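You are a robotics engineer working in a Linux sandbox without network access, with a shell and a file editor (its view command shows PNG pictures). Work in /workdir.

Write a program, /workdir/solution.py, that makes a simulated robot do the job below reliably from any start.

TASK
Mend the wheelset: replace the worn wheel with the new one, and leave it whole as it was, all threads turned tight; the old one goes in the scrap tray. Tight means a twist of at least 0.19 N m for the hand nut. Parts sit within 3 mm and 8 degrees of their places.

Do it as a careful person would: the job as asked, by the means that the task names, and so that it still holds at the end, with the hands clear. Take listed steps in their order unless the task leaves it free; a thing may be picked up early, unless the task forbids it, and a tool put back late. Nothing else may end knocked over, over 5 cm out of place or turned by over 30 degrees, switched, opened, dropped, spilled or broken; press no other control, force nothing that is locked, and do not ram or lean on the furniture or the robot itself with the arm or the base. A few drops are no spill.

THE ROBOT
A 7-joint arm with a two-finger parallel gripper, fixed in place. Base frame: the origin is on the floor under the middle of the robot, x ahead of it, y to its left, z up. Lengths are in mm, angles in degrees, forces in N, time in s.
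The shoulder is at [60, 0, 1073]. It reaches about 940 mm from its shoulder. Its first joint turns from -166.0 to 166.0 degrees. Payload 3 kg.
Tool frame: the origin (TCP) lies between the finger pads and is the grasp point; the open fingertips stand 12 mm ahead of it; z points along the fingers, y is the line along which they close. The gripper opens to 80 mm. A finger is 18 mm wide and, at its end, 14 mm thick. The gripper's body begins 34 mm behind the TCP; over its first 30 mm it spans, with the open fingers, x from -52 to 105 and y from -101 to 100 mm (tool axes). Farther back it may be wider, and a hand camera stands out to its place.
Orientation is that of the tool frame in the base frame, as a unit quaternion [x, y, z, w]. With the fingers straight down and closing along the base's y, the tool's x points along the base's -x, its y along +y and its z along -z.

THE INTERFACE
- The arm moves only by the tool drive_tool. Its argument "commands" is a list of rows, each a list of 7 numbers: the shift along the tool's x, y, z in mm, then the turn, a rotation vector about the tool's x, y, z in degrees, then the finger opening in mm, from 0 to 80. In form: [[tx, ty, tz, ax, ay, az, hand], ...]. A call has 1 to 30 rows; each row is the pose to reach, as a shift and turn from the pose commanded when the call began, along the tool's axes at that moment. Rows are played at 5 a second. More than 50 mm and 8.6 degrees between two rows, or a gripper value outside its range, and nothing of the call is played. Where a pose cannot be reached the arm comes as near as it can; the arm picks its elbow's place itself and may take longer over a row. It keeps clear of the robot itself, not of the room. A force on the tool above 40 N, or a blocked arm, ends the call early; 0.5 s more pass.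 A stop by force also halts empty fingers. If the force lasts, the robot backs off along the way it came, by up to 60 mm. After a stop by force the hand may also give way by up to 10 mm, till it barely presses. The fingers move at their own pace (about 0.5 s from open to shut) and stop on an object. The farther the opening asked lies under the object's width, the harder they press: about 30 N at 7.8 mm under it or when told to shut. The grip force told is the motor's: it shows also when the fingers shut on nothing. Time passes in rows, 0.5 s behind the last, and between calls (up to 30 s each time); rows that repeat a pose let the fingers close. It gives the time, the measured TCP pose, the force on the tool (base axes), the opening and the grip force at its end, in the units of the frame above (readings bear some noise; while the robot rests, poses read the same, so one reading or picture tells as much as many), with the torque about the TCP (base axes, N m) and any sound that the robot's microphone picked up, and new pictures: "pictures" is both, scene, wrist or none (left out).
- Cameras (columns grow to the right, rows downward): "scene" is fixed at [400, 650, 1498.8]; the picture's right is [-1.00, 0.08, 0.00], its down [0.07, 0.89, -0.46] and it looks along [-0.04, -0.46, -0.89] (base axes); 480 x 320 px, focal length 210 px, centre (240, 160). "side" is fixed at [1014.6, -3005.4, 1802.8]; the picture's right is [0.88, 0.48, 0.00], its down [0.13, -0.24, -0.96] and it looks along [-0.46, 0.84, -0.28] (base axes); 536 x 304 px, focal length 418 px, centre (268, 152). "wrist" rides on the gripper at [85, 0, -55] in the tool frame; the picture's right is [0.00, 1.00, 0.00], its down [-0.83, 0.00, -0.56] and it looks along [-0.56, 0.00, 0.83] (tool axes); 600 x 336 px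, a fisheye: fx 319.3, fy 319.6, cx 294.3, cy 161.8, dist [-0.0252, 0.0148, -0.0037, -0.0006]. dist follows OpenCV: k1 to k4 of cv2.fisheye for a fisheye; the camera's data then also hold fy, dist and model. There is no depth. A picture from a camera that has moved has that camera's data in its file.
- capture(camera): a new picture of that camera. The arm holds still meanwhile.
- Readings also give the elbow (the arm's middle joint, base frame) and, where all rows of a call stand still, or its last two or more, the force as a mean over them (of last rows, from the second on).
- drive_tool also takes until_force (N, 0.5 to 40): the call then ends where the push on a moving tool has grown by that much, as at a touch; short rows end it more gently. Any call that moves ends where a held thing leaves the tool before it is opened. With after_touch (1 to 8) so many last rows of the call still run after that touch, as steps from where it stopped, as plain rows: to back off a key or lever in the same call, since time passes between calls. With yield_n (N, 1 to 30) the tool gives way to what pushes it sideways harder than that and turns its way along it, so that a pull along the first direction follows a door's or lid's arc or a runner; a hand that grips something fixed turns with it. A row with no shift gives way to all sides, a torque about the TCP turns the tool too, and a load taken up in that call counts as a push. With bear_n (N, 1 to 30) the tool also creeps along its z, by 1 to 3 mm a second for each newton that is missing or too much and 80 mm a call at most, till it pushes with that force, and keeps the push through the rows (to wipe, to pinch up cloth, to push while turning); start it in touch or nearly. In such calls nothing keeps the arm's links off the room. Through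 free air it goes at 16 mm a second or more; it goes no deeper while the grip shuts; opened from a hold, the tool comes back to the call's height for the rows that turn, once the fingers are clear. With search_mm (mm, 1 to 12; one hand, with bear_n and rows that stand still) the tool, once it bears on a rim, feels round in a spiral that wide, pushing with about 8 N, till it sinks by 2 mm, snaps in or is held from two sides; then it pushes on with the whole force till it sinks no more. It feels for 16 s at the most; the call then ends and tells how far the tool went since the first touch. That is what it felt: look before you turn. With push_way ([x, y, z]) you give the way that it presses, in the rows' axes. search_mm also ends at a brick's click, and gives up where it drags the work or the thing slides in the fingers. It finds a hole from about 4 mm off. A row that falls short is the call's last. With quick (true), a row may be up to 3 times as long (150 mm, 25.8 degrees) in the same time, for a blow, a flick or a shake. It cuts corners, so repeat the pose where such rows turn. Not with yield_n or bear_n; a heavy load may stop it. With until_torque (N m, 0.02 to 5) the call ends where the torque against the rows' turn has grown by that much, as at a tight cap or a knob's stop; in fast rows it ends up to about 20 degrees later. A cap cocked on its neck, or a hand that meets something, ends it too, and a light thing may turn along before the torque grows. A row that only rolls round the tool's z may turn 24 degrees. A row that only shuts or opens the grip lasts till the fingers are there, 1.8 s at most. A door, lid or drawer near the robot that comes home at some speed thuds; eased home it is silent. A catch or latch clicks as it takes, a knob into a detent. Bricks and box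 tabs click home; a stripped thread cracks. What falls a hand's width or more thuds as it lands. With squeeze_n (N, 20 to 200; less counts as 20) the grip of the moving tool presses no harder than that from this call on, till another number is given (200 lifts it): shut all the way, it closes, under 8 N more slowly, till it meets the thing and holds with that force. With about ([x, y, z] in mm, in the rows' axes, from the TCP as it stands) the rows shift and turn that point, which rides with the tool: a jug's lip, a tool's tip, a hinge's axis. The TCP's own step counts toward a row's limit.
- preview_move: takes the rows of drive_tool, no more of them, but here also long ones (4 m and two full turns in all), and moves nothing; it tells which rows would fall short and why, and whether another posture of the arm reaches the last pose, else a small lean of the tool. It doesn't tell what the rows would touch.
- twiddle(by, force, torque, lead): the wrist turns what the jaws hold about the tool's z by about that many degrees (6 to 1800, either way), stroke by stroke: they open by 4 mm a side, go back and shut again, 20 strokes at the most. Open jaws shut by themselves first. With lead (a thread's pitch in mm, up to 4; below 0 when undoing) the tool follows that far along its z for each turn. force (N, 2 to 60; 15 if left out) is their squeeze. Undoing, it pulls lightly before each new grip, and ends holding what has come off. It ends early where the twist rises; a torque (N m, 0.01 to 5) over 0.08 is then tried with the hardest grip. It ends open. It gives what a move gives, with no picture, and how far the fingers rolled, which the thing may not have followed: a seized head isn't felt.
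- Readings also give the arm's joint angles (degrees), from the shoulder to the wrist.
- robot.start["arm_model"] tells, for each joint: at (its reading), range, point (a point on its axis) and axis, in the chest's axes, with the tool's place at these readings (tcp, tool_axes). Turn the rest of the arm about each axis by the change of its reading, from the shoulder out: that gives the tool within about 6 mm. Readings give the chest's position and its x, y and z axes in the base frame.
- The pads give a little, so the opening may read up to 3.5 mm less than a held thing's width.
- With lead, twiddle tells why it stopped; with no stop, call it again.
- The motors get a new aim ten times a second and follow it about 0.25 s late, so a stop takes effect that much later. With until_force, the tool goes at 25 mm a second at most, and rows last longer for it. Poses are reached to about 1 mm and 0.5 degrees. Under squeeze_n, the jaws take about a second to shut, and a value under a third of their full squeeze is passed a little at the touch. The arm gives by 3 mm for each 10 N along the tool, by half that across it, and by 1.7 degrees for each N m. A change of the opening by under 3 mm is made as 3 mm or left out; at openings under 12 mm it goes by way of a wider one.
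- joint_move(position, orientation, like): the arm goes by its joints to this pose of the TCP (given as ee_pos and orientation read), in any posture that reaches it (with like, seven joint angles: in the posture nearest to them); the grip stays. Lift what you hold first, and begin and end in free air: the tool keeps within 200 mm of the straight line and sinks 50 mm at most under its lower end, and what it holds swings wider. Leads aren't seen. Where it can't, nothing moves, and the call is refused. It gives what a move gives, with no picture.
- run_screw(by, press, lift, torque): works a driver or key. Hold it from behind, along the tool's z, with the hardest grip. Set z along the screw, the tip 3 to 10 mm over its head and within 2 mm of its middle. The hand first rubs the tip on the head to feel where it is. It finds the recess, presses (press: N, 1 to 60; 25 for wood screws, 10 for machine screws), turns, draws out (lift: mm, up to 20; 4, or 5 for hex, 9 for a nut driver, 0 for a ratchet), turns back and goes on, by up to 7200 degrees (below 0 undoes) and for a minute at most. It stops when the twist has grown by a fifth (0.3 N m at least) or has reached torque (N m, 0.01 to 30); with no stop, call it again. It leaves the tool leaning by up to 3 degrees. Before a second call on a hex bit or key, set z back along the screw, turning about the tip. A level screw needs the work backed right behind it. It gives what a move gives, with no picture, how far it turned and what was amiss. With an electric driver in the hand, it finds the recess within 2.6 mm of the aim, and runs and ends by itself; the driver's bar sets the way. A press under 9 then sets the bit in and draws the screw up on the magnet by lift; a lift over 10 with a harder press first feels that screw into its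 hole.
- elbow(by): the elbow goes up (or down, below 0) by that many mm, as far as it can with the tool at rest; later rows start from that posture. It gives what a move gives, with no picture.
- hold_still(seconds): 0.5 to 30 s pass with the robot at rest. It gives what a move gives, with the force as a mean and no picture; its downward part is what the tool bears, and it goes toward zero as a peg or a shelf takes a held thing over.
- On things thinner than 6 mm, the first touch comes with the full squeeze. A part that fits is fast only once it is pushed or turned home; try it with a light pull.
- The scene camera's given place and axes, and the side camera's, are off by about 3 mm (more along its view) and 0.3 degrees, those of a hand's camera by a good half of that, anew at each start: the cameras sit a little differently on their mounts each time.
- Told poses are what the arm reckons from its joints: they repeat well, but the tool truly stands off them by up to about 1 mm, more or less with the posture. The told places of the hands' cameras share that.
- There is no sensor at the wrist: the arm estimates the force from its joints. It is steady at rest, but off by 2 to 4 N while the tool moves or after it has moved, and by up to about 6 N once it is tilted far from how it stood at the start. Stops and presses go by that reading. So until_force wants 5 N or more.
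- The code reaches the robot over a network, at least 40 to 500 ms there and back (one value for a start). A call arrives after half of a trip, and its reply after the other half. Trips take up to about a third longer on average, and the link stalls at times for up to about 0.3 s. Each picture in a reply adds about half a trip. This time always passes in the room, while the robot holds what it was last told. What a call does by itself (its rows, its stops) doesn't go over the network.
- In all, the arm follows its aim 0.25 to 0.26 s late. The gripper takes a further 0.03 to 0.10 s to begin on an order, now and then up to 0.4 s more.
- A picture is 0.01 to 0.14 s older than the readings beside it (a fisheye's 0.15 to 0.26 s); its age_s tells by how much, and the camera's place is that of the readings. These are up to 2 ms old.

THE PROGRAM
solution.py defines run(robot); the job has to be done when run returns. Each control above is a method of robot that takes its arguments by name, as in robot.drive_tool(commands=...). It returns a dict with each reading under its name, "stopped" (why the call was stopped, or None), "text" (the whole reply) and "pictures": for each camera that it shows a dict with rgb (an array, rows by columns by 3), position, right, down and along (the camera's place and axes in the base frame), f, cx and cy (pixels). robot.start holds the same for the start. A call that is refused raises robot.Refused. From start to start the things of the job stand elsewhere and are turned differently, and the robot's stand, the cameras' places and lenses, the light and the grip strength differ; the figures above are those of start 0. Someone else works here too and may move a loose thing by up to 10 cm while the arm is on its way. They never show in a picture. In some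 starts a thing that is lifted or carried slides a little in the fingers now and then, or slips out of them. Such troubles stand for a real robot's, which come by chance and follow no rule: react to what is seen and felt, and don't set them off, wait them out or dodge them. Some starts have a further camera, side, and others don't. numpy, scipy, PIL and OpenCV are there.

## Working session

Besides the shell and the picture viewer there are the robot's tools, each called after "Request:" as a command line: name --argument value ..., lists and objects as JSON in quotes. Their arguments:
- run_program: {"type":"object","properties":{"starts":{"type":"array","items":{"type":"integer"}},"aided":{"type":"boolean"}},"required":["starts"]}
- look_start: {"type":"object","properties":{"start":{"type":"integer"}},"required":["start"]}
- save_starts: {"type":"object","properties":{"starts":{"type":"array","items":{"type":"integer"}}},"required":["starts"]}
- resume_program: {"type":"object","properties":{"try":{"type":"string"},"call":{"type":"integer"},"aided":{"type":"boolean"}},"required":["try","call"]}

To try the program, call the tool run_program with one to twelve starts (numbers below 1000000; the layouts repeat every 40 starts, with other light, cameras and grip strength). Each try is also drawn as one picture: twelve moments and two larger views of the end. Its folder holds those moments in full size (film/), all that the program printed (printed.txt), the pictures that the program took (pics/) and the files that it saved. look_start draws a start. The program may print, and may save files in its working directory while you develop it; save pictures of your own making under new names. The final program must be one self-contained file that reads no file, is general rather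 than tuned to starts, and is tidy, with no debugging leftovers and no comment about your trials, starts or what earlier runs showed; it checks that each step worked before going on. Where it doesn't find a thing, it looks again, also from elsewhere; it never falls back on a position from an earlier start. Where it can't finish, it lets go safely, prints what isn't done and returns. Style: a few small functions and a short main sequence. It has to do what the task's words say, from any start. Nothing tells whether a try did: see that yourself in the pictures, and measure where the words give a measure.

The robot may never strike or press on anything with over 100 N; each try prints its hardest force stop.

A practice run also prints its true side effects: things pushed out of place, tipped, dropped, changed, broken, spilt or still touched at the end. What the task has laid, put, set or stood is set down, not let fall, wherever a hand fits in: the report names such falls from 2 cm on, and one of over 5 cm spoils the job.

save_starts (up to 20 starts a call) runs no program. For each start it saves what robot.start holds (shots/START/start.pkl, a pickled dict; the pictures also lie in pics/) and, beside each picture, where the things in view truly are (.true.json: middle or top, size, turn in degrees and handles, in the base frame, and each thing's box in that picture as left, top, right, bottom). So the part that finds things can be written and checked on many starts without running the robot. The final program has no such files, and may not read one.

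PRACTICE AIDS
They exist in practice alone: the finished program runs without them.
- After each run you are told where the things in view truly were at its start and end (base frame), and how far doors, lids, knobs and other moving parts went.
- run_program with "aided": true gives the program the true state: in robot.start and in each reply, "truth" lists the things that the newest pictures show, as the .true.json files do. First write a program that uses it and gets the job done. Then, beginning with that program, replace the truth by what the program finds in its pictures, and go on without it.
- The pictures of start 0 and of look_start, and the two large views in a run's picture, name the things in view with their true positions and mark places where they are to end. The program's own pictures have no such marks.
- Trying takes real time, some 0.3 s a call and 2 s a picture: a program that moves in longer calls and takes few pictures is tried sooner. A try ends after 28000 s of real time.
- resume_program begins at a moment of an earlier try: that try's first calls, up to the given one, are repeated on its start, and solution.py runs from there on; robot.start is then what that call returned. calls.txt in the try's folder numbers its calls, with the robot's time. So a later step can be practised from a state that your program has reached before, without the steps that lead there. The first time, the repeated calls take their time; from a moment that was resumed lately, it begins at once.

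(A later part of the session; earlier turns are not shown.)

```bash
cd /workdir && cat debug.py drop.py /tmp/edlib.py; ls runs | tail -12; for s in 52 47; do echo == $s; cat runs/018_start$s/printed.txt | cut -c1-200; done
```

```text
# ======== practice wrapper
np.set_printoptions(suppress=True, precision=2, linewidth=200)
import time as _time
_S = {}
def _t(): return f"{_S['arm'].reading['clock']:6.1f}" if 'arm' in _S else ''
def _d(p): return 'None' if p is None else f"{p[:3,3]} tilt {tilt_of(p):.1f} x {bearing(p[:3,0]):.1f}"
_play = Arm.play
def play(self, rows, **o):
    _S['arm'] = self
    try: return _play(self, rows, **o)
    finally:
        l = self.reading; _S['n'] = _S.get('n', 0) + 1
        known = ('clock','ee_pos','orientation','ft_force','mean force','wrist_torque','gripper_width','grip_force','joint','elbow','chest','picture')
        extra = [x[:110] for x in l['text'].split('\n') if not x.startswith(known)]
        _log.write(f"{_t()} #{_S['n']} rows {len(rows)} {o} p {l['ee_pos']} sw {swing_of(self.tool):.1f} tilt {tilt_of(self.tool):.1f} F {l['ft_force']} Tz {l['wrist_torque'][2]} w {l['gripper_width']} g {l['grip_force']} j {np.int32(l['joint angles'])} {extra or ''}\n"); _log.flush()
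Arm.play = play
_log = open('log.txt', 'w')
_print = print
def print(*a):
    _print(_t(), *a); _print(_t(), 'PRINT', *a, file=_log, flush=True)
def note(*a): _print(_t(), *a, file=_log, flush=True)
_fit = fit_edges
def fit_edges(*a):
    r = _fit(*a); _S.setdefault('sh', []).append(round(float(r[1]), 2)); return r
_measure = measure
def measure(view, part, *a, **k):
    _S['sh'] = []
    p = _measure(view, part, *a, **k)
    tr = [t for t in _S['arm'].reading.get('truth', []) if t['name'] == part.name]
    s = ''
    if tr:
        t = tr[0]; s = f"TRUE {t['centre']} tilt {t['tilt']} key {(t['yaw'] + 90) % 360 - 180}"
        if p is not None:
            s += f" ERR {apply(p, (0, 0, t['size'][2] / 2)) - t['centre']} {tilt_of(p) - t['tilt']:.1f}"
            if part.keyed: s += f" KEYERR {(bearing(p[:3,0]) - t['yaw'] + 270) % 360 - 180:.1f}"
    note('  MEASURE', part.name, 'held' if _S['arm'].held else '', _S['sh'], _d(p), s)
    return p
def _wrap(name):
    f = globals()[name]
    def g(*a, **k):
        note('>>', name, *[x.name for x in a if isinstance(x, Part)])
        r = f(*a, **k)
        if name == 'check_hold': note('  HOLD', a[0].hold[:3, 3], 'axis', np.degrees(a[0].hold[:2, 2]), 'yaw', round(bearing(a[0].hold[:3, 0]), 1))
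        if name == 'find_spindle': note('  FOOT', r, 'shift', a[0].camera[:3,3])
        if name == 'find_key': note('  KEY', a[0].key)
        if name in ('spot_tray', 'tighten', 'set_down', 'find_room', 'is_scrapped', 'spot_spindles'): note('  ->', name, r)
        if name in ('plan_grip', 'plan_put'): note('  PLAN', r[:3, 3], 'swing', round(swing_of(r)), 'tilt', round(tilt_of(r), 1))
        return r
    globals()[name] = g
for _n in 'find_spindle spot_spindles spot_tray find_key locate check_hold plan_grip plan_put take draw_off set_down park lay_in_tray turn_over wiggle slide_on check_seated unscrew tighten find_room screw_on let_go'.split(): _wrap(_n)

import pickle as _pk
_look = Arm.look
_views = []
def look(self):
    v = _look(self)
    _views.append(dict(clock=self.reading['clock'], ee_pos=self.reading['ee_pos'], orientation=self.reading['orientation'], gripper_width=self.reading['gripper_width'], camera=self.camera.copy(), held=self.held and self.held.name, hold=self.hold, truth=self.reading.get('truth'), position=v.picture['position']))
    _pk.dump(_views, open('views.pkl', 'wb')); note('  VIEW', len(_views) - 1)
    return v
Arm.look = look

# ======== practice: lets go of the held part at random moments
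_rng = np.random.default_rng()
_play2 = Arm.play
_drops = {}
def play2(self, rows, **o):
    rows = np.array(rows, float)
    moving = self.held and not o and norm(rows[-1][:3]) > 14 and self.held is not UPTURNED
    if moving and _drops.get(self.held.name, 0) < 2:
        hit = np.flatnonzero(_rng.random(len(rows)) < (0.09 if self.held is NUT else 0.04))
        if len(hit):
            k = hit[0]; part = self.held
            _drops[part.name] = _drops.get(part.name, 0) + 1
            self.reading = self.robot.drive_tool(commands=[[*map(float, r), float(0 if i < k else part.width + 8)] for i, r in enumerate(rows[:k + 2])])
            print('DROP', part.name, self.reading['ee_pos'])
            return _play2(self, np.zeros((3, 6)))
    return _play2(self, rows, **o)
Arm.play = play2
s=open('/workdir/main.py').read()
def rep(a,b,n=1):
    global s
    assert s.count(a)>=1, a
    assert n==0 or s.count(a)==n, (s.count(a),a)
    s=s.replace(a,b)
def between(a,b,new):
    global s
    i=s.index(a); j=s.index(b,i)
    s=s[:i]+new+s[j:]
def save(): open('/workdir/main.py','w').write(s)
017_start60
017_start73
017_start75
017_start77
018_start41
018_start43
018_start44
018_start47
018_start48
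018_start50
018_start51
018_start52
== 52
 174.5 DROP hand nut [267.0, 547.7, 876.7]
 176.3 trying again: the hand nut slipped out of the fingers
 209.7 DROP hand nut [268.3, 549.3, 769.0]
 255.8 trying again: the clamp flange slipped out of the fingers
 337.6 DROP worn wheel [467.9, 356.4, 850.6]
 339.5 trying again: the worn wheel slipped out of the fingers
 374.9 DROP worn wheel [467.4, 355.1, 784.7]
 376.7 trying again: the worn wheel slipped out of the fingers
 485.5 DROP new wheel [463.0, 668.3, 780.5]
 487.1 trying again: the new wheel slipped out of the fingers
 585.2 DROP clamp flange [349.3, 501.7, 934.7]
 587.0 trying again: the clamp flange slipped out of the fingers
 616.8 DROP clamp flange [307.2, 497.5, 772.9]
 618.2 trying again: the clamp flange slipped out of the fingers
 705.0 trying again: the hand nut slipped out of the fingers
1063.5 the wheel set is mended
== 47
 174.5 DROP hand nut [197.2, -727.2, 936.3]
 176.1 trying again: the hand nut slipped out of the fingers
 207.7 DROP hand nut [388.3, -712.2, 771.8]
 235.4 trying again: the hand nut slipped out of the fingers
 267.5 trying again: the hand nut slipped out of the fingers
 459.8 trying again: the hand nut slipped out of the fingers
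 693.8 trying again: the clamp flange slipped out of the fingers
 726.5 DROP clamp flange [114.4, -687.4, 935.8]
 728.1 trying again: the clamp flange slipped out of the fingers
 738.2 trying again: the hand has no room or reach there
 747.9 trying again: the hand has no room or reach there
 757.6 trying again: the hand has no room or reach there
 767.6 trying again: the hand has no room or reach there
 777.2 trying again: the hand has no room or reach there
 779.6 stopped: gave up on the clamp flange; not done: put on the clamp flange, put on the hand nut
```

```bash
cd /workdir && grep -n "turn_over\|PRINT" runs/018_start52/log.txt | cut -c1-160; grep -n "turn_over" runs/018_*/log.txt; echo; awk '$1>=700 && $1<=900' runs/018_start52/log.txt | grep -v " rows " | cut -c1-220 | head -90
```

```text
135: 174.5 PRINT DROP hand nut [267.0, 547.7, 876.7]
137: 176.3 PRINT trying again: the hand nut slipped out of the fingers
172: 209.7 PRINT DROP hand nut [268.3, 549.3, 769.0]
226: 255.8 PRINT trying again: the clamp flange slipped out of the fingers
324: 337.6 PRINT DROP worn wheel [467.9, 356.4, 850.6]
326: 339.5 PRINT trying again: the worn wheel slipped out of the fingers
366: 374.9 PRINT DROP worn wheel [467.4, 355.1, 784.7]
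368: 376.7 PRINT trying again: the worn wheel slipped out of the fingers
488: 485.5 PRINT DROP new wheel [463.0, 668.3, 780.5]
490: 487.1 PRINT trying again: the new wheel slipped out of the fingers
584: 585.2 PRINT DROP clamp flange [349.3, 501.7, 934.7]
586: 587.0 PRINT trying again: the clamp flange slipped out of the fingers
622: 616.8 PRINT DROP clamp flange [307.2, 497.5, 772.9]
624: 618.2 PRINT trying again: the clamp flange slipped out of the fingers
719: 705.0 PRINT trying again: the hand nut slipped out of the fingers
793: 761.9 >> turn_over
1014:1063.5 PRINT the wheel set is mended
runs/018_start47/log.txt:314: 324.9 >> turn_over
runs/018_start51/log.txt:225: 250.9 >> turn_over
runs/018_start51/log.txt:367: 366.4 >> turn_over
runs/018_start51/log.txt:509: 484.4 >> turn_over
runs/018_start51/log.txt:651: 599.6 >> turn_over
runs/018_start51/log.txt:793: 711.9 >> turn_over
runs/018_start51/log.txt:935: 824.6 >> turn_over
runs/018_start52/log.txt:793: 761.9 >> turn_over

 703.0 >> screw_on
 703.0 >> slide_on
 705.0 PRINT trying again: the hand nut slipped out of the fingers
 705.0 >> let_go
 708.8 >> take hand nut
 710.2 >> locate hand nut
 713.0   VIEW 88
 713.0   MEASURE hand nut  [0.13, 0.0, 0.0, 0.0] None TRUE [405.0, 614.0, 752.0] tilt 180 key -147.0
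 713.0   MEASURE hand nut  [] None TRUE [405.0, 614.0, 752.0] tilt 180 key -147.0
 713.0   MEASURE hand nut  [] None TRUE [405.0, 614.0, 752.0] tilt 180 key -147.0
 718.0   VIEW 89
 718.0   MEASURE hand nut  [0.34, 0.15, 0.07, 0.07] None TRUE [405.0, 614.0, 752.0] tilt 180 key -147.0
 718.0   MEASURE hand nut  [] None TRUE [405.0, 614.0, 752.0] tilt 180 key -147.0
 718.0   MEASURE hand nut  [] None TRUE [405.0, 614.0, 752.0] tilt 180 key -147.0
 723.0   VIEW 90
 723.0   MEASURE hand nut  [0.0, 0.0, 0.0, 0.0] None TRUE [405.0, 614.0, 752.0] tilt 180 key -147.0
 723.0   MEASURE hand nut  [] None TRUE [405.0, 614.0, 752.0] tilt 180 key -147.0
 723.0   MEASURE hand nut  [] None TRUE [405.0, 614.0, 752.0] tilt 180 key -147.0
 732.8   VIEW 91
 732.8   MEASURE hand nut  [0.11, 0.08, 0.0, 0.0] None TRUE [405.0, 614.0, 752.0] tilt 180 key -147.0
 732.8   MEASURE hand nut  [] None TRUE [405.0, 614.0, 752.0] tilt 180 key -147.0
 732.8   MEASURE hand nut  [] None TRUE [405.0, 614.0, 752.0] tilt 180 key -147.0
 737.7   VIEW 92
 737.7   MEASURE hand nut  [0.22, 0.11, 0.11, 0.12] None TRUE [405.0, 614.0, 752.0] tilt 180 key -147.0
 737.7   MEASURE hand nut  [] None TRUE [405.0, 614.0, 752.0] tilt 180 key -147.0
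 737.7   MEASURE hand nut  [] None TRUE [405.0, 614.0, 752.0] tilt 180 key -147.0
 741.5   VIEW 93
 741.5   MEASURE hand nut  [0.0, 0.0, 0.0, 0.0] None TRUE [405.0, 614.0, 752.0] tilt 180 key -147.0
 741.5   MEASURE hand nut  [] None TRUE [405.0, 614.0, 752.0] tilt 180 key -147.0
 741.5   MEASURE hand nut  [] None TRUE [405.0, 614.0, 752.0] tilt 180 key -147.0
 745.4   VIEW 94
 745.4   MEASURE hand nut  [0.08, 0.0, 0.0, 0.0] None TRUE [405.0, 614.0, 752.0] tilt 180 key -147.0
 745.4   MEASURE hand nut  [] None TRUE [405.0, 614.0, 752.0] tilt 180 key -147.0
 745.4   MEASURE hand nut  [] None TRUE [405.0, 614.0, 752.0] tilt 180 key -147.0
 749.2   VIEW 95
 749.2   MEASURE hand nut  [0.0, 0.0, 0.0, 0.0] None TRUE [405.0, 614.0, 752.0] tilt 180 key -147.0
 749.2   MEASURE hand nut  [0.3] None TRUE [405.0, 614.0, 752.0] tilt 180 key -147.0
 749.2   MEASURE hand nut  [0.37, 0.34, 0.63, 0.62, 0.61, 0.43, 0.27] [394.05 597.72 744.74] tilt 5.9 x 0.5 TRUE [405.0, 614.0, 752.0] tilt 180 key -147.0 ERR [-10.39 -15.18   4.68] -174.1
 753.6   VIEW 96
 753.6   MEASURE hand nut  [] None TRUE [405.0, 614.0, 752.0] tilt 180 key -147.0
 753.6   MEASURE hand nut  [] None TRUE [405.0, 614.0, 752.0] tilt 180 key -147.0
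 758.0   VIEW 97
 758.0   MEASURE hand nut  [0.0, 0.0, 0.0, 0.0] None TRUE [405.0, 614.0, 752.0] tilt 180 key -147.0
 758.0   MEASURE hand nut  [] None TRUE [405.0, 614.0, 752.0] tilt 180 key -147.0
 758.0   MEASURE hand nut  [] None TRUE [405.0, 614.0, 752.0] tilt 180 key -147.0
 761.9   VIEW 98
 761.9   MEASURE hand nut  [0.0, 0.0, 0.0, 0.0] None TRUE [405.0, 614.0, 752.0] tilt 180 key -147.0
 761.9   MEASURE hand nut  [] None TRUE [405.0, 614.0, 752.0] tilt 180 key -147.0
 761.9   MEASURE hand nut  [] None TRUE [405.0, 614.0, 752.0] tilt 180 key -147.0
 761.9 >> turn_over
 761.9 >> take upturned nut
 763.4 >> locate upturned nut
 767.4   VIEW 99
 767.4   MEASURE upturned nut  [0.1, 0.0, 0.0, 0.0] None 
 767.4   MEASURE upturned nut  [0.77, 0.0, 0.0] [405.05 612.61 740.33] tilt 0.1 x -0.0 
 771.0   VIEW 100
 771.0   MEASURE upturned nut  [0.88] [404.66 613.43 740.36] tilt 0.1 x -0.0 
 771.0 >> plan_grip upturned nut
 771.0   PLAN [405.11 615.23 755.47] swing 195 tilt 12.0
 782.7   VIEW 101
 782.7   MEASURE upturned nut  [0.78] [404.57 613.51 739.3 ] tilt 0.3 x -0.0 
 784.2   VIEW 102
 784.2   MEASURE upturned nut  [0.81] [404.59 613.5  739.31] tilt 0.3 x -0.0 
 788.4   VIEW 103
 788.4   MEASURE upturned nut  [0.71] [404.53 613.02 739.62] tilt 0.2 x 0.0 
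 793.4 >> park
 793.4 >> find_room upturned nut
 793.4   -> find_room [322.8 385.1 740.5]
 793.4 >> plan_put
 793.4   PLAN [320.56 385.14 755.09] swing -45 tilt 11.9
 808.5 >> check_hold
 809.7   VIEW 104
 809.7   MEASURE upturned nut held [0.4, 0.0, 0.39, 0.4, 0.0, 0.36, 0.0] None 
 809.7   HOLD [ 0.86 -0.4  14.73] axis [-11.81  -0.21] yaw 76.1
 809.7 >> set_down
 818.4   -> set_down True
 818.4 >> take upturned nut
 819.6 >> locate upturned nut
 825.4   VIEW 105
 825.4   MEASURE upturned nut  [0.0, 0.0, 0.0, 0.0] None 
 825.4   MEASURE upturned nut  [0.74] [322.01 385.1  740.42] tilt 0.2 x -0.0 
 828.8   VIEW 106
 828.8   MEASURE upturned nut  [0.85] [321.99 385.69 740.16] tilt 0.2 x -0.0 
 828.8 >> plan_grip upturned nut
 828.8   PLAN [315.96 386.1  756.6 ] swing 119 tilt 42.0
 838.9   VIEW 107
 838.9   MEASURE upturned nut  [0.73] [322.03 386.1  740.9 ] tilt 0.2 x -0.0 
 840.3   VIEW 108
 840.3   MEASURE upturned nut  [0.74] [322.04 386.09 740.93] tilt 0.2 x -0.0 
 845.0   VIEW 109
```

```bash
cd /workdir && cat runs/018_start50/printed.txt | cut -c1-200; grep -v " rows " runs/018_start50/log.txt | tail -90 | cut -c1-260 | head -70
```

```text
 165.6 DROP hand nut [672.6, 207.6, 816.0]
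 167.1 trying again: the hand nut slipped out of the fingers
 198.2 DROP hand nut [671.9, 207.6, 826.8]
 199.7 trying again: the hand nut slipped out of the fingers
 375.6 DROP new wheel [644.2, 377.6, 935.1]
 377.1 trying again: the new wheel slipped out of the fingers
 411.9 trying again: the fingers did not get around the new wheel
 549.0 trying again: the new wheel does not stay where it was seen
 678.6 trying again: the new wheel does not stay where it was seen
 806.0 trying again: the new wheel does not stay where it was seen
 932.2 trying again: the new wheel does not stay where it was seen
1061.0 trying again: the new wheel does not stay where it was seen
1065.4 stopped: gave up on the new wheel; not done: put on the new wheel, put on the clamp flange, put on the hand nut
 953.9   VIEW 149
 953.9   MEASURE new wheel  [0.25] None TRUE [620.0, 497.0, 754.0] tilt 180 key -25.0
 953.9   MEASURE new wheel  [0.41, 0.12, 0.12, 0.45, 0.51, 0.46, 0.4] None TRUE [620.0, 497.0, 754.0] tilt 180 key -25.0
 955.6   VIEW 150
 955.6   MEASURE new wheel  [0.39] None TRUE [620.0, 497.0, 754.0] tilt 180 key -25.0
 955.6   MEASURE new wheel  [0.41, 0.17, 0.2, 0.47, 0.51, 0.49, 0.39] None TRUE [620.0, 497.0, 754.0] tilt 180 key -25.0
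 955.6 >> locate new wheel
 962.8   VIEW 151
 962.8   MEASURE new wheel  [0.17, 0.1, 0.13, 0.15, 0.13, 0.1, 0.08, 0.09, 0.1, 0.12, 0.13, 0.08] None TRUE [620.0, 497.0, 754.0] tilt 180 key -25.0
 962.8   MEASURE new wheel  [0.3] None TRUE [620.0, 497.0, 754.0] tilt 180 key -25.0
 962.8   MEASURE new wheel  [0.58, 0.59, 0.31, 0.29, 0.29, 0.61, 0.6] [622.21 498.13 745.89] tilt 11.4 x 150.5 TRUE [620.0, 497.0, 754.0] tilt 180 key -25.0 ERR [-0.   -0.53  5.61] -168.6 KEYERR 175.5
 966.8   VIEW 152
 966.8   MEASURE new wheel  [0.3] None TRUE [620.0, 497.0, 754.0] tilt 180 key -25.0
 966.8   MEASURE new wheel  [0.72, 0.73, 0.31, 0.33, 0.29, 0.7, 0.72] [620.36 498.11 749.87] tilt 8.9 x 153.6 TRUE [620.0, 497.0, 754.0] tilt 180 key -25.0 ERR [-1.13 -0.47  9.7 ] -171.1 KEYERR 178.6
 966.8 >> plan_grip new wheel
 966.8   PLAN [618.28 495.91 778.13] swing -105 tilt 0.0
 975.5   VIEW 153
 975.5   MEASURE new wheel  [0.41] None TRUE [620.0, 497.0, 754.0] tilt 180 key -25.0
 975.5   MEASURE new wheel  [0.39, 0.2, 0.24, 0.41, 0.48, 0.44, 0.46] None TRUE [620.0, 497.0, 754.0] tilt 180 key -25.0
 977.0   VIEW 154
 977.0   MEASURE new wheel  [0.43] None TRUE [620.0, 497.0, 754.0] tilt 180 key -25.0
 977.0   MEASURE new wheel  [0.51, 0.12, 0.17, 0.5, 0.51, 0.44, 0.44] None TRUE [620.0, 497.0, 754.0] tilt 180 key -25.0
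 977.0 >> locate new wheel
 983.9   VIEW 155
 983.9   MEASURE new wheel  [0.18, 0.19, 0.13, 0.11, 0.1, 0.11, 0.11, 0.08, 0.1, 0.17, 0.15, 0.11] None TRUE [620.0, 497.0, 754.0] tilt 180 key -25.0
 983.9   MEASURE new wheel  [0.32] None TRUE [620.0, 497.0, 754.0] tilt 180 key -25.0
 983.9   MEASURE new wheel  [0.63, 0.64, 0.33, 0.35, 0.33, 0.61, 0.69] [621.68 498.06 746.68] tilt 10.9 x 152.0 TRUE [620.0, 497.0, 754.0] tilt 180 key -25.0 ERR [-0.31 -0.67  6.43] -169.1 KEYERR 177.0
 987.6   VIEW 156
 987.6   MEASURE new wheel  [0.3] None TRUE [620.0, 497.0, 754.0] tilt 180 key -25.0
 987.6   MEASURE new wheel  [0.68, 0.71, 0.31, 0.33, 0.31, 0.71, 0.7] [620.53 497.44 749.7 ] tilt 8.6 x 153.0 TRUE [620.0, 497.0, 754.0] tilt 180 key -25.0 ERR [-1.02 -0.97  9.55] -171.4 KEYERR 178.0
 987.6 >> plan_grip new wheel
 987.6   PLAN [618.37 495.47 777.98] swing -105 tilt 0.0
 996.2   VIEW 157
 996.2   MEASURE new wheel  [0.39] None TRUE [620.0, 497.0, 754.0] tilt 180 key -25.0
 996.2   MEASURE new wheel  [0.51, 0.12, 0.12, 0.45, 0.48, 0.47, 0.0] None TRUE [620.0, 497.0, 754.0] tilt 180 key -25.0
 997.7   VIEW 158
 997.7   MEASURE new wheel  [0.39] None TRUE [620.0, 497.0, 754.0] tilt 180 key -25.0
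 997.7   MEASURE new wheel  [0.49, 0.2, 0.26, 0.48, 0.49, 0.48, 0.19] None TRUE [620.0, 497.0, 754.0] tilt 180 key -25.0
 997.7 >> locate new wheel
1004.6   VIEW 159
1004.6   MEASURE new wheel  [0.18, 0.13, 0.14, 0.12, 0.14, 0.15, 0.16, 0.11, 0.15, 0.12, 0.14, 0.12] None TRUE [620.0, 497.0, 754.0] tilt 180 key -25.0
1004.6   MEASURE new wheel  [0.34] None TRUE [620.0, 497.0, 754.0] tilt 180 key -25.0
1004.6   MEASURE new wheel  [0.62, 0.59, 0.29, 0.26, 0.26, 0.65, 0.58] [621.59 497.93 746.52] tilt 10.6 x 151.3 TRUE [620.0, 497.0, 754.0] tilt 180 key -25.0 ERR [-0.42 -0.69  6.28] -169.4 KEYERR 176.3
1008.1   VIEW 160
1008.1   MEASURE new wheel  [0.31] None TRUE [620.0, 497.0, 754.0] tilt 180 key -25.0
1008.1   MEASURE new wheel  [0.66, 0.67, 0.26, 0.33, 0.33, 0.7, 0.68] [621.02 497.83 749.01] tilt 8.9 x 153.2 TRUE [620.0, 497.0, 754.0] tilt 180 key -25.0 ERR [-0.58 -0.64  8.84] -171.1 KEYERR 178.2
1008.1 >> plan_grip new wheel
1008.1   PLAN [618.79 495.79 777.27] swing -105 tilt 0.0
1016.8   VIEW 161
1016.8   MEASURE new wheel  [0.23] None TRUE [620.0, 497.0, 754.0] tilt 180 key -25.0
1016.8   MEASURE new wheel  [0.37, 0.2, 0.2, 0.33, 0.48, 0.54, 0.38] None TRUE [620.0, 497.0, 754.0] tilt 180 key -25.0
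1018.4   VIEW 162
1018.4   MEASURE new wheel  [0.37] None TRUE [620.0, 497.0, 754.0] tilt 180 key -25.0
1018.4   MEASURE new wheel  [0.41, 0.17, 0.12, 0.27, 0.51, 0.48, 0.37] None TRUE [620.0, 497.0, 754.0] tilt 180 key -25.0
1018.4 >> locate new wheel
1025.5   VIEW 163
1025.5   MEASURE new wheel  [0.18, 0.16, 0.12, 0.15, 0.12, 0.15, 0.11, 0.13, 0.11, 0.08, 0.11, 0.14] None TRUE [620.0, 497.0, 754.0] tilt 180 key -25.0
1025.5   MEASURE new wheel  [0.29] None TRUE [620.0, 497.0, 754.0] tilt 180 key -25.0
1025.5   MEASURE new wheel  [0.62, 0.65, 0.23, 0.2, 0.23, 0.63, 0.63] [621.83 498.69 746.1 ] tilt 11.0 x 152.3 TRUE [620.0, 497.0, 754.0] tilt 180 key -25.0 ERR [-0.01 -0.25  5.85] -169.0 KEYERR 177.3
1029.0   VIEW 164
1029.0   MEASURE new wheel  [0.31] None TRUE [620.0, 497.0, 754.0] tilt 180 key -25.0
1029.0   MEASURE new wheel  [0.73, 0.76, 0.26, 0.29, 0.26, 0.67, 0.74] [620.1  497.82 750.4 ] tilt 8.4 x 153.9 TRUE [620.0, 497.0, 754.0] tilt 180 key -25.0 ERR [-1.29 -0.69 10.24] -171.6 KEYERR 178.9
1029.0 >> plan_grip new wheel
1029.0   PLAN [618.16 495.72 778.68] swing -105 tilt 0.0
1037.8   VIEW 165
1037.8   MEASURE new wheel  [0.41] None TRUE [620.0, 497.0, 754.0] tilt 180 key -25.0
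1037.8   MEASURE new wheel  [0.44, 0.29, 0.26, 0.47, 0.51, 0.52, 0.51] None TRUE [620.0, 497.0, 754.0] tilt 180 key -25.0
1039.5   VIEW 166
1039.5   MEASURE new wheel  [0.38] None TRUE [620.0, 497.0, 754.0] tilt 180 key -25.0
1039.5   MEASURE new wheel  [0.53, 0.2, 0.24, 0.51, 0.55, 0.52, 0.4] None TRUE [620.0, 497.0, 754.0] tilt 180 key -25.0
```

```bash
cd /workdir && cat holds.py; cat fake.py; grep -v " rows " runs/018_start47/log.txt | tail -24 | cut -c1-240; echo; grep -v " rows " runs/018_start43/log.txt | grep "PLAN\|PRINT" | cut -c1-200 | tail -20
```

```text
import sys,glob,re
for f in sorted(sum([glob.glob(f'runs/{p}*/log.txt') for p in sys.argv[1:]],[])):
    out=[];cur=None
    for l in open(f):
        m=re.search(r'>> take (\w+ \w+)',l)
        if m: out.append('| '+m.group(1).split()[0][:4])
        m=re.search(r'HOLD \[\s*(\S+)\s+(\S+)\s+(\S+?)\s*\] axis \[\s*(\S+)',l)
        if m:
            x,z,a=float(m.group(1)),float(m.group(3)),float(m.group(4))
            out.append(f"{z:.0f}"+(f"(x{x:.0f},a{a:.0f})" if abs(x)>1.5 or abs(a)>2 else ''))
        if 'left the tool' in l: out.append('SLIP'+('!' if 'thud' in l else ''))
    print(f.split('/')[1],' '.join(out))
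"""offline smoke test of the planners"""
from ev import *
v,m=view('013_start38',80); a=v.arm
b=M.Bench(a,np.array([623,309.7,740.2])); b.key=180
p=M.frame((495,408,740.2))
for part,leans in ((M.UPTURNED,[-42]),(M.NUT,range(-33,34,3)),(M.NEW,range(-33,34,3))):
    g=M.plan_grip(b,part,p,leans); print(g[:3,3],M.swing_of(g),M.tilt_of(g))
g=b.easiest([M.hand_pose(p[:3,3]+(0,0,33),s,30) for s in range(*M.SWING,5)]); print(g[:3,3],M.swing_of(g),M.tilt_of(g))
a.held=M.NEW; a.hold=np.linalg.inv(M.grip_pose(M.NEW,p,0,0))@p
g=M.plan_put(b,p[:3,3]); print(g[:3,3],M.swing_of(g),M.tilt_of(g))
 763.7   VIEW 95
 763.7   MEASURE clamp flange  [0.2, 0.18, 0.16, 0.2, 0.19, 0.22, 0.22] None TRUE [92.0, -686.0, 754.0] tilt 17 key 117.0
 763.7   MEASURE clamp flange  [0.44, 0.31] None TRUE [92.0, -686.0, 754.0] tilt 17 key 117.0
 763.7   MEASURE clamp flange  [0.94] [  93.09 -687.21  742.86] tilt 14.3 x 0.1 TRUE [92.0, -686.0, 754.0] tilt 17 key 117.0 ERR [-0.4  -1.11 -5.33] -2.7
 767.6   VIEW 96
 767.6   MEASURE clamp flange  [0.49] None TRUE [92.0, -686.0, 754.0] tilt 17 key 117.0
 767.6   MEASURE clamp flange  [0.94] [  93.44 -686.39  745.64] tilt 15.2 x 0.0 TRUE [92.0, -686.0, 754.0] tilt 17 key 117.0 ERR [-0.14 -0.35 -2.57] -1.8
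 767.6 >> plan_grip clamp flange
 767.6 PRINT trying again: the hand has no room or reach there
 767.6 >> let_go
 769.9 >> take clamp flange
 770.9 >> locate clamp flange
 773.6   VIEW 97
 773.6   MEASURE clamp flange  [0.15, 0.17, 0.18, 0.22, 0.21, 0.17, 0.09] None TRUE [92.0, -686.0, 754.0] tilt 17 key 117.0
 773.6   MEASURE clamp flange  [0.45, 0.23, 0.31] None TRUE [92.0, -686.0, 754.0] tilt 17 key 117.0
 773.6   MEASURE clamp flange  [0.94] [  93.1  -686.81  744.1 ] tilt 14.6 x 0.2 TRUE [92.0, -686.0, 754.0] tilt 17 key 117.0 ERR [-0.41 -0.67 -4.09] -2.4
 777.2   VIEW 98
 777.2   MEASURE clamp flange  [0.42] None TRUE [92.0, -686.0, 754.0] tilt 17 key 117.0
 777.2   MEASURE clamp flange  [0.96] [  93.46 -686.18  746.45] tilt 15.6 x 0.1 TRUE [92.0, -686.0, 754.0] tilt 17 key 117.0 ERR [-0.15 -0.13 -1.77] -1.4
 777.2 >> plan_grip clamp flange
 777.2 PRINT trying again: the hand has no room or reach there
 777.2 >> let_go
 779.6 PRINT stopped: gave up on the clamp flange; not done: put on the clamp flange, put on the hand nut
 779.6 >> let_go

  46.2   PLAN [722.7  210.48 882.6 ] swing 0 tilt 0.0
 170.2   PLAN [617.74 330.31 756.67] swing -43 tilt 0.7
 172.8 PRINT DROP hand nut [710.7, 223.9, 934.6]
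 174.3 PRINT trying again: the hand nut slipped out of the fingers
 187.0   PLAN [704.11 324.06 755.83] swing -105 tilt 0.0
 200.9 PRINT trying again: the fingers did not get around the hand nut
 214.7   PLAN [704.3  324.09 755.89] swing -85 tilt 0.0
 229.2 PRINT trying again: the fingers did not get around the hand nut
 242.1   PLAN [703.98 324.23 755.98] swing -105 tilt 0.0
 256.7 PRINT trying again: the fingers did not get around the hand nut
 270.0   PLAN [704.2  324.01 756.19] swing -85 tilt 0.0
 284.0 PRINT trying again: the fingers did not get around the hand nut
 296.7   PLAN [704.24 324.11 756.18] swing -105 tilt 0.0
 310.9 PRINT trying again: the fingers did not get around the hand nut
 324.2   PLAN [704.33 324.49 756.15] swing -85 tilt 0.0
 337.9 PRINT trying again: the fingers did not get around the hand nut
 342.7 PRINT stopped: gave up on the hand nut; not done: take off the hand nut, take off the clamp flange, scrap the worn wheel, put on the new wheel, put on the clamp flange, put on the hand nut
```

```bash
cd /workdir && awk '$1>=174 && $1<=232' runs/018_start43/log.txt | cut -c1-260; grep FOOT runs/018_start43/log.txt runs/018_start47/log.txt
```

```text
 174.3 #100 rows 3 {} p [710.7, 223.9, 934.6] sw 154.7 tilt 0.3 F [2.5, -1.3, -1.2] Tz 0.04 w 0.0 g 28.7 j [   0   34   23   92  -15   56 -145] 
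 174.3 PRINT trying again: the hand nut slipped out of the fingers
 174.3 >> let_go
 175.4 #101 rows 1 {'squeeze_n': 200} p [710.6, 224.0, 934.6] sw 154.7 tilt 0.3 F [2.5, -1.2, -1.3] Tz 0.04 w 15.0 g 0.0 j [   0   34   23   92  -15   56 -145] 
 176.3 #102 rows 1 {} p [710.7, 224.0, 934.6] sw 154.7 tilt 0.3 F [2.4, -0.9, -1.1] Tz 0.03 w 15.0 g 0.0 j [   0   34   23   92  -15   56 -145] 
 176.3 >> take hand nut
 177.6 #103 rows 1 {'squeeze_n': 200} p [710.7, 223.9, 934.6] sw 154.7 tilt 0.3 F [2.5, -1.1, -1.1] Tz 0.05 w 80.0 g 0.1 j [   0   34   23   92  -15   56 -145] 
 177.6 >> locate hand nut
 182.1 #104 rows 19 {} p [645.0, 201.9, 1004.3] sw -0.2 tilt 0.5 F [0.3, 0.6, -2.0] Tz 0.07 w 80.0 g 0.1 j [ 17  15   1 108  -1  56   0] 
 183.2 #105 rows 2 {'pictures': 'wrist'} p [644.9, 202.0, 1004.2] sw 0.1 tilt 0.4 F [0.4, 0.6, -1.9] Tz 0.03 w 80.0 g 0.1 j [ 17  15   1 108  -1  56   0] 
 183.2   VIEW 12
 183.2   MEASURE hand nut  [0.0, 0.0, 0.1, 0.0] None TRUE [705.0, 324.0, 752.0] tilt 0 key 57.0
 183.2   MEASURE hand nut  [0.91] [703.59 324.22 739.01] tilt 0.1 x -0.0 TRUE [705.0, 324.0, 752.0] tilt 0 key 57.0 ERR [-1.41  0.23 -0.99] 0.1
 185.9 #106 rows 6 {} p [703.4, 324.4, 935.4] sw 0.2 tilt 0.1 F [-0.6, 0.1, -3.0] Tz 0.01 w 80.0 g 0.0 j [23 38  4 82 -3 59  1] 
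 187.0 #107 rows 2 {'pictures': 'wrist'} p [703.1, 324.1, 935.0] sw 0.2 tilt 0.1 F [-0.6, 0.1, -2.8] Tz 0.04 w 80.0 g 0.1 j [23 38  4 82 -3 59  1] 
 187.0   VIEW 13
 187.0   MEASURE hand nut  [0.91] [704.11 324.06 738.83] tilt 0.0 x -0.0 TRUE [705.0, 324.0, 752.0] tilt 0 key 57.0 ERR [-0.89  0.06 -1.17] 0.0
 187.0 >> plan_grip hand nut
 187.0   PLAN [704.11 324.06 755.83] swing -105 tilt 0.0
 190.8 #108 rows 13 {} p [704.4, 323.8, 934.3] sw -105.2 tilt 0.3 F [0.8, 0.1, -1.5] Tz 0.14 w 80.0 g 0.0 j [ 36  39 -12  82   9  58 100] 
 192.7 #109 rows 6 {} p [703.6, 324.2, 816.5] sw -105.0 tilt 0.1 F [1.3, -1.0, -0.7] Tz 0.14 w 80.0 g 0.0 j [ 35  49 -11  83  11  48  98] 
 194.6 #110 rows 6 {'until_force': 10} p [704.0, 324.2, 790.5] sw -105.0 tilt 0.2 F [1.2, -0.5, -0.8] Tz 0.09 w 80.0 g 0.0 j [ 35  52 -10  81  11  47  98] 
 195.7 #111 rows 2 {'pictures': 'wrist'} p [703.9, 324.2, 790.6] sw -105.0 tilt 0.2 F [1.4, -0.7, -0.8] Tz 0.06 w 80.0 g 0.0 j [ 35  52 -10  81  11  47  98] 
 195.7   VIEW 14
 195.7   MEASURE hand nut  [0.97] [703.93 324.33 739.1 ] tilt 0.1 x -0.0 TRUE [705.0, 324.0, 752.0] tilt 0 key 57.0 ERR [-1.07  0.35 -0.9 ] 0.1
 197.0 #112 rows 2 {'pictures': 'wrist'} p [703.9, 324.2, 790.5] sw -105.0 tilt 0.2 F [1.1, -0.5, -1.1] Tz 0.09 w 80.0 g 0.1 j [ 35  52 -10  81  11  47  98] 
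 197.0   VIEW 15
 197.0   MEASURE hand nut  [0.96] [703.92 324.34 739.04] tilt 0.1 x 0.0 TRUE [705.0, 324.0, 752.0] tilt 0 key 57.0 ERR [-1.06  0.34 -0.96] 0.1
 198.1 #113 rows 1 {} p [704.4, 324.2, 784.6] sw -104.9 tilt 0.1 F [1.5, -0.2, -0.4] Tz 0.19 w 61.0 g 0.1 j [ 35  53 -10  81  11  46  98] 
 199.8 #114 rows 5 {'until_force': 7} p [703.9, 323.9, 767.0] sw -104.9 tilt 0.1 F [1.1, 0.0, 1.8] Tz 0.06 w 60.9 g 0.1 j [ 34  55 -10  80  11  45  98] ['stopped in row 5: the force on the tool changed by as much as was asked; the commanded pose now lies on th
 200.9 #115 rows 2 {'pictures': 'wrist'} p [704.0, 323.9, 767.0] sw -104.9 tilt 0.1 F [1.7, 0.0, 1.2] Tz 0.05 w 61.0 g 0.1 j [ 34  55 -10  80  11  45  98] 
 200.9   VIEW 16
 200.9   MEASURE hand nut  [0.96] [704.03 324.08 739.02] tilt 0.3 x -0.0 TRUE [705.0, 324.0, 752.0] tilt 0 key 57.0 ERR [-0.97  0.15 -0.98] 0.3
 200.9 PRINT trying again: the fingers did not get around the hand nut
 200.9 >> let_go
 202.2 #116 rows 1 {'squeeze_n': 200} p [703.3, 324.2, 767.5] sw -105.0 tilt 0.1 F [1.5, -0.7, 1.4] Tz 0.07 w 75.9 g 0.1 j [ 34  54 -10  81  12  45  98] 
 204.7 #117 rows 9 {} p [702.8, 323.8, 934.4] sw -105.0 tilt 0.0 F [1.4, -0.6, -2.0] Tz 0.04 w 76.0 g 0.1 j [ 36  39 -12  82   9  59  99] 
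 205.6 #118 rows 1 {} p [703.0, 324.0, 934.3] sw -105.0 tilt 0.2 F [1.7, -0.6, -1.7] Tz 0.06 w 76.0 g 0.0 j [ 36  39 -12  82   9  59 100] 
 205.6 >> take hand nut
 206.7 #119 rows 1 {'squeeze_n': 200} p [703.3, 324.2, 934.2] sw -105.0 tilt 0.2 F [1.7, -1.0, -1.3] Tz 0.13 w 80.0 g 0.0 j [ 36  39 -12  82   9  59 100] 
 206.7 >> locate hand nut
 210.1 #120 rows 13 {} p [641.4, 292.6, 1005.5] sw 0.1 tilt 0.2 F [1.8, 0.4, -1.4] Tz 0.12 w 80.0 g 0.0 j [23 21  3 99 -1 59  1] 
 211.2 #121 rows 2 {'pictures': 'wrist'} p [641.6, 292.6, 1005.1] sw 0.0 tilt 0.2 F [1.8, 0.5, -1.5] Tz 0.11 w 80.0 g 0.0 j [23 21  3 99 -1 59  1] 
 211.2   VIEW 17
 211.2   MEASURE hand nut  [0.0, 0.0, 0.0, 0.0] None TRUE [705.0, 324.0, 752.0] tilt 0 key 57.0
 211.2   MEASURE hand nut  [0.93] [703.84 323.94 739.18] tilt 0.1 x -0.0 TRUE [705.0, 324.0, 752.0] tilt 0 key 57.0 ERR [-1.17 -0.07 -0.82] 0.1
 213.6 #122 rows 4 {} p [703.9, 324.7, 934.1] sw -0.2 tilt 0.2 F [0.4, 0.3, -1.4] Tz 0.06 w 80.0 g 0.1 j [24 38  3 82 -2 59  1] 
 214.7 #123 rows 2 {'pictures': 'wrist'} p [704.1, 324.3, 934.1] sw -0.1 tilt 0.2 F [0.2, 0.1, -1.2] Tz -0.02 w 80.0 g 0.0 j [24 38  3 82 -2 59  1] 
 214.7   VIEW 18
 214.7   MEASURE hand nut  [0.91] [704.31 324.09 738.89] tilt 0.1 x -0.0 TRUE [705.0, 324.0, 752.0] tilt 0 key 57.0 ERR [-0.71  0.08 -1.11] 0.1
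 214.7 >> plan_grip hand nut
 214.7   PLAN [704.3  324.09 755.89] swing -85 tilt 0.0
 218.2 #124 rows 11 {} p [704.4, 324.1, 934.5] sw -85.1 tilt 0.4 F [0.0, 0.8, -1.2] Tz 0.05 w 80.0 g 0.0 j [ 34  39 -10  82   8  59  80] 
 220.2 #125 rows 6 {} p [704.6, 324.2, 816.6] sw -85.0 tilt 0.3 F [1.0, 0.2, -2.3] Tz 0.02 w 80.0 g 0.0 j [34 49 -9 83  9 48 79] 
 222.1 #126 rows 6 {'until_force': 10} p [704.3, 324.2, 790.4] sw -84.9 tilt 0.4 F [0.1, 0.9, -1.3] Tz 0.04 w 80.0 g 0.1 j [34 52 -9 81  9 46 80] 
 223.2 #127 rows 2 {'pictures': 'wrist'} p [704.3, 324.1, 790.7] sw -84.9 tilt 0.3 F [0.1, 0.8, -1.2] Tz 0.05 w 80.0 g 0.0 j [34 52 -9 82  9 46 80] 
 223.2   VIEW 19
 223.2   MEASURE hand nut  [0.92] [704.   324.23 739.11] tilt 0.1 x 0.0 TRUE [705.0, 324.0, 752.0] tilt 0 key 57.0 ERR [-0.99  0.21 -0.89] 0.1
 224.5 #128 rows 2 {'pictures': 'wrist'} p [704.3, 324.1, 790.7] sw -84.9 tilt 0.3 F [0.2, 0.9, -1.2] Tz 0.04 w 80.0 g 0.0 j [34 52 -9 82  9 46 80] 
 224.5   VIEW 20
 224.5   MEASURE hand nut  [0.91] [704.   324.25 739.18] tilt 0.1 x 0.0 TRUE [705.0, 324.0, 752.0] tilt 0 key 57.0 ERR [-1.    0.24 -0.82] 0.1
 226.1 #129 rows 1 {} p [703.9, 324.0, 784.0] sw -85.0 tilt 0.5 F [-0.3, 0.0, -1.4] Tz 0.1 w 61.0 g 0.2 j [33 52 -8 81 10 46 79] 
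 228.0 #130 rows 5 {'until_force': 7} p [704.7, 324.7, 767.2] sw -84.9 tilt 0.3 F [-0.3, -0.6, -0.1] Tz 0.06 w 61.0 g 0.0 j [33 54 -8 80  9 44 80] ['stopped in row 5: the force on the tool changed by as much as was asked; the commanded pose now lies on the ro'
 229.2 #131 rows 2 {'pictures': 'wrist'} p [703.7, 324.1, 767.1] sw -84.9 tilt 0.4 F [0.2, 0.2, -1.4] Tz 0.08 w 61.0 g 0.0 j [33 54 -8 81  9 44 80] 
 229.2   VIEW 21
 229.2   MEASURE hand nut  [0.93] [704.01 324.4  739.16] tilt 0.1 x 0.0 TRUE [705.0, 324.0, 752.0] tilt 0 key 57.0 ERR [-1.    0.42 -0.84] 0.1
 229.2 PRINT trying again: the fingers did not get around the hand nut
 229.2 >> let_go
 230.5 #132 rows 1 {'squeeze_n': 200} p [703.5, 324.0, 766.9] sw -84.9 tilt 0.5 F [-1.3, -0.6, 0.7] Tz 0.01 w 75.8 g 0.1 j [33 54 -8 81  9 44 79] 
runs/018_start43/log.txt:  36.5   FOOT [722.7  210.48 739.6 ] shift [ 83.9    0.24 -52.02]
runs/018_start47/log.txt:  39.7   FOOT [ 160.14 -723.02  740.4 ] shift [ 83.07  -0.51 -52.76]
```

```bash
cd /workdir && python3 holds.py 01 | grep SLIP; grep -h "left the tool" runs/01[0-7]*/log.txt | cut -c1-130
```

```text
011_start0 | hand 19 | clam 12 | worn 29 | worn 28(x0,a2) | worn 33(x-1,a4) | worn SLIP | worn 28 | worn 29 | new 28 28 | clam 12 13(x2,a1) | hand 17 18
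013_start15 | hand 16 16 | clam SLIP | clam 13 13 | worn SLIP | worn 28 SLIP! | worn 28 28 | new 28 28 | clam 13 13 | hand 18 18
013_start38 | hand 19 19 | clam 13 13 | worn | worn | worn 28 35 | new 29(x4,a-9) 29(x4,a-9) | clam 13 14 | hand SLIP! | hand | hand | hand | hand | hand | hand
016_start0 | hand 19 | clam SLIP | clam | clam 13 | worn 29(x-2,a1) | worn | worn | worn | worn | worn | worn
017_start15 | hand 18 | clam 13 | worn 28 | new SLIP | new SLIP | new | new | new | new | new
017_start60 | hand 19 | clam SLIP | clam 13 | worn 29 | new 30(x-6,a15) | new 28 | clam 12 | hand 17
018_start47 | hand | hand 17 SLIP | hand SLIP | hand | uptu 13 | uptu | hand SLIP! | hand 18 | clam 13 | worn 29 | new 28 | clam SLIP | clam | clam | clam | clam | clam | clam
018_start52 | hand | hand 28 | clam SLIP | clam 13 | worn | worn | worn 31 | new | new 28 | clam | clam | clam 13 | hand SLIP | hand | uptu 15(x1,a-12) | uptu | hand 16
 426.4 #274 rows 8 {} p [464.5, 525.5, 853.1] sw -69.8 tilt 0.1 F [0.1, 0.9, -0.1] Tz 0.06 w 0.0 g 23.7 j [ 57  35  -5 100   4  43
 202.8 #122 rows 2 {} p [221.0, 589.3, 907.9] sw -0.1 tilt 0.2 F [-0.8, -1.8, -0.1] Tz -0.16 w 0.0 g 29.9 j [ 61  23  14 113  -8  
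 280.5 #173 rows 13 {'until_force': 15} p [221.5, 589.6, 877.8] sw -0.0 tilt 0.4 F [-0.3, 0.7, 0.5] Tz -0.19 w 11.5 g 39.2 j [ 64 
 333.6 #208 rows 10 {} p [365.2, 509.3, 955.5] sw 55.0 tilt 0.5 F [-0.1, 0.8, 0.5] Tz 0.01 w 0.0 g 29.4 j [ 46  15  13 115  -5  48
 542.4 #339 rows 9 {} p [495.5, 408.0, 935.2] sw -59.9 tilt 0.1 F [-0.4, 0.9, -0.3] Tz 0.11 w 0.0 g 24.4 j [ 35  17   7 116  -3  4
 198.5 #126 rows 7 {} p [624.2, 291.3, 935.7] sw 1.3 tilt 0.6 F [0.3, -0.4, 1.6] Tz 0.08 w 0.0 g 23.7 j [ 38  24 -12 106   6  50  
 306.3 #182 rows 8 {} p [258.7, 722.6, 838.3] sw 179.8 tilt 0.1 F [-1.2, -1.1, 1.4] Tz -0.11 w 0.0 g 30.7 j [  50   59   36   71  
 346.7 #204 rows 11 {} p [219.8, 589.5, 928.1] sw 103.3 tilt 0.6 F [0.1, 0.3, 0.7] Tz -0.1 w 0.0 g 11.9 j [ 39  25  37 112 -19  49
 222.0 #117 rows 8 {'until_force': 15} p [371.8, 660.1, 889.9] sw 0.5 tilt 0.3 F [0.5, 2.1, -1.3] Tz 0.02 w 11.5 g 26.8 j [56 44 1
```

```bash
cd /workdir && cp main.py main_v4.py && cat main.py debug.py > solution.py && python3 -c "import solution" && awk 'length>100' main.py
```

```text
(no output)
```

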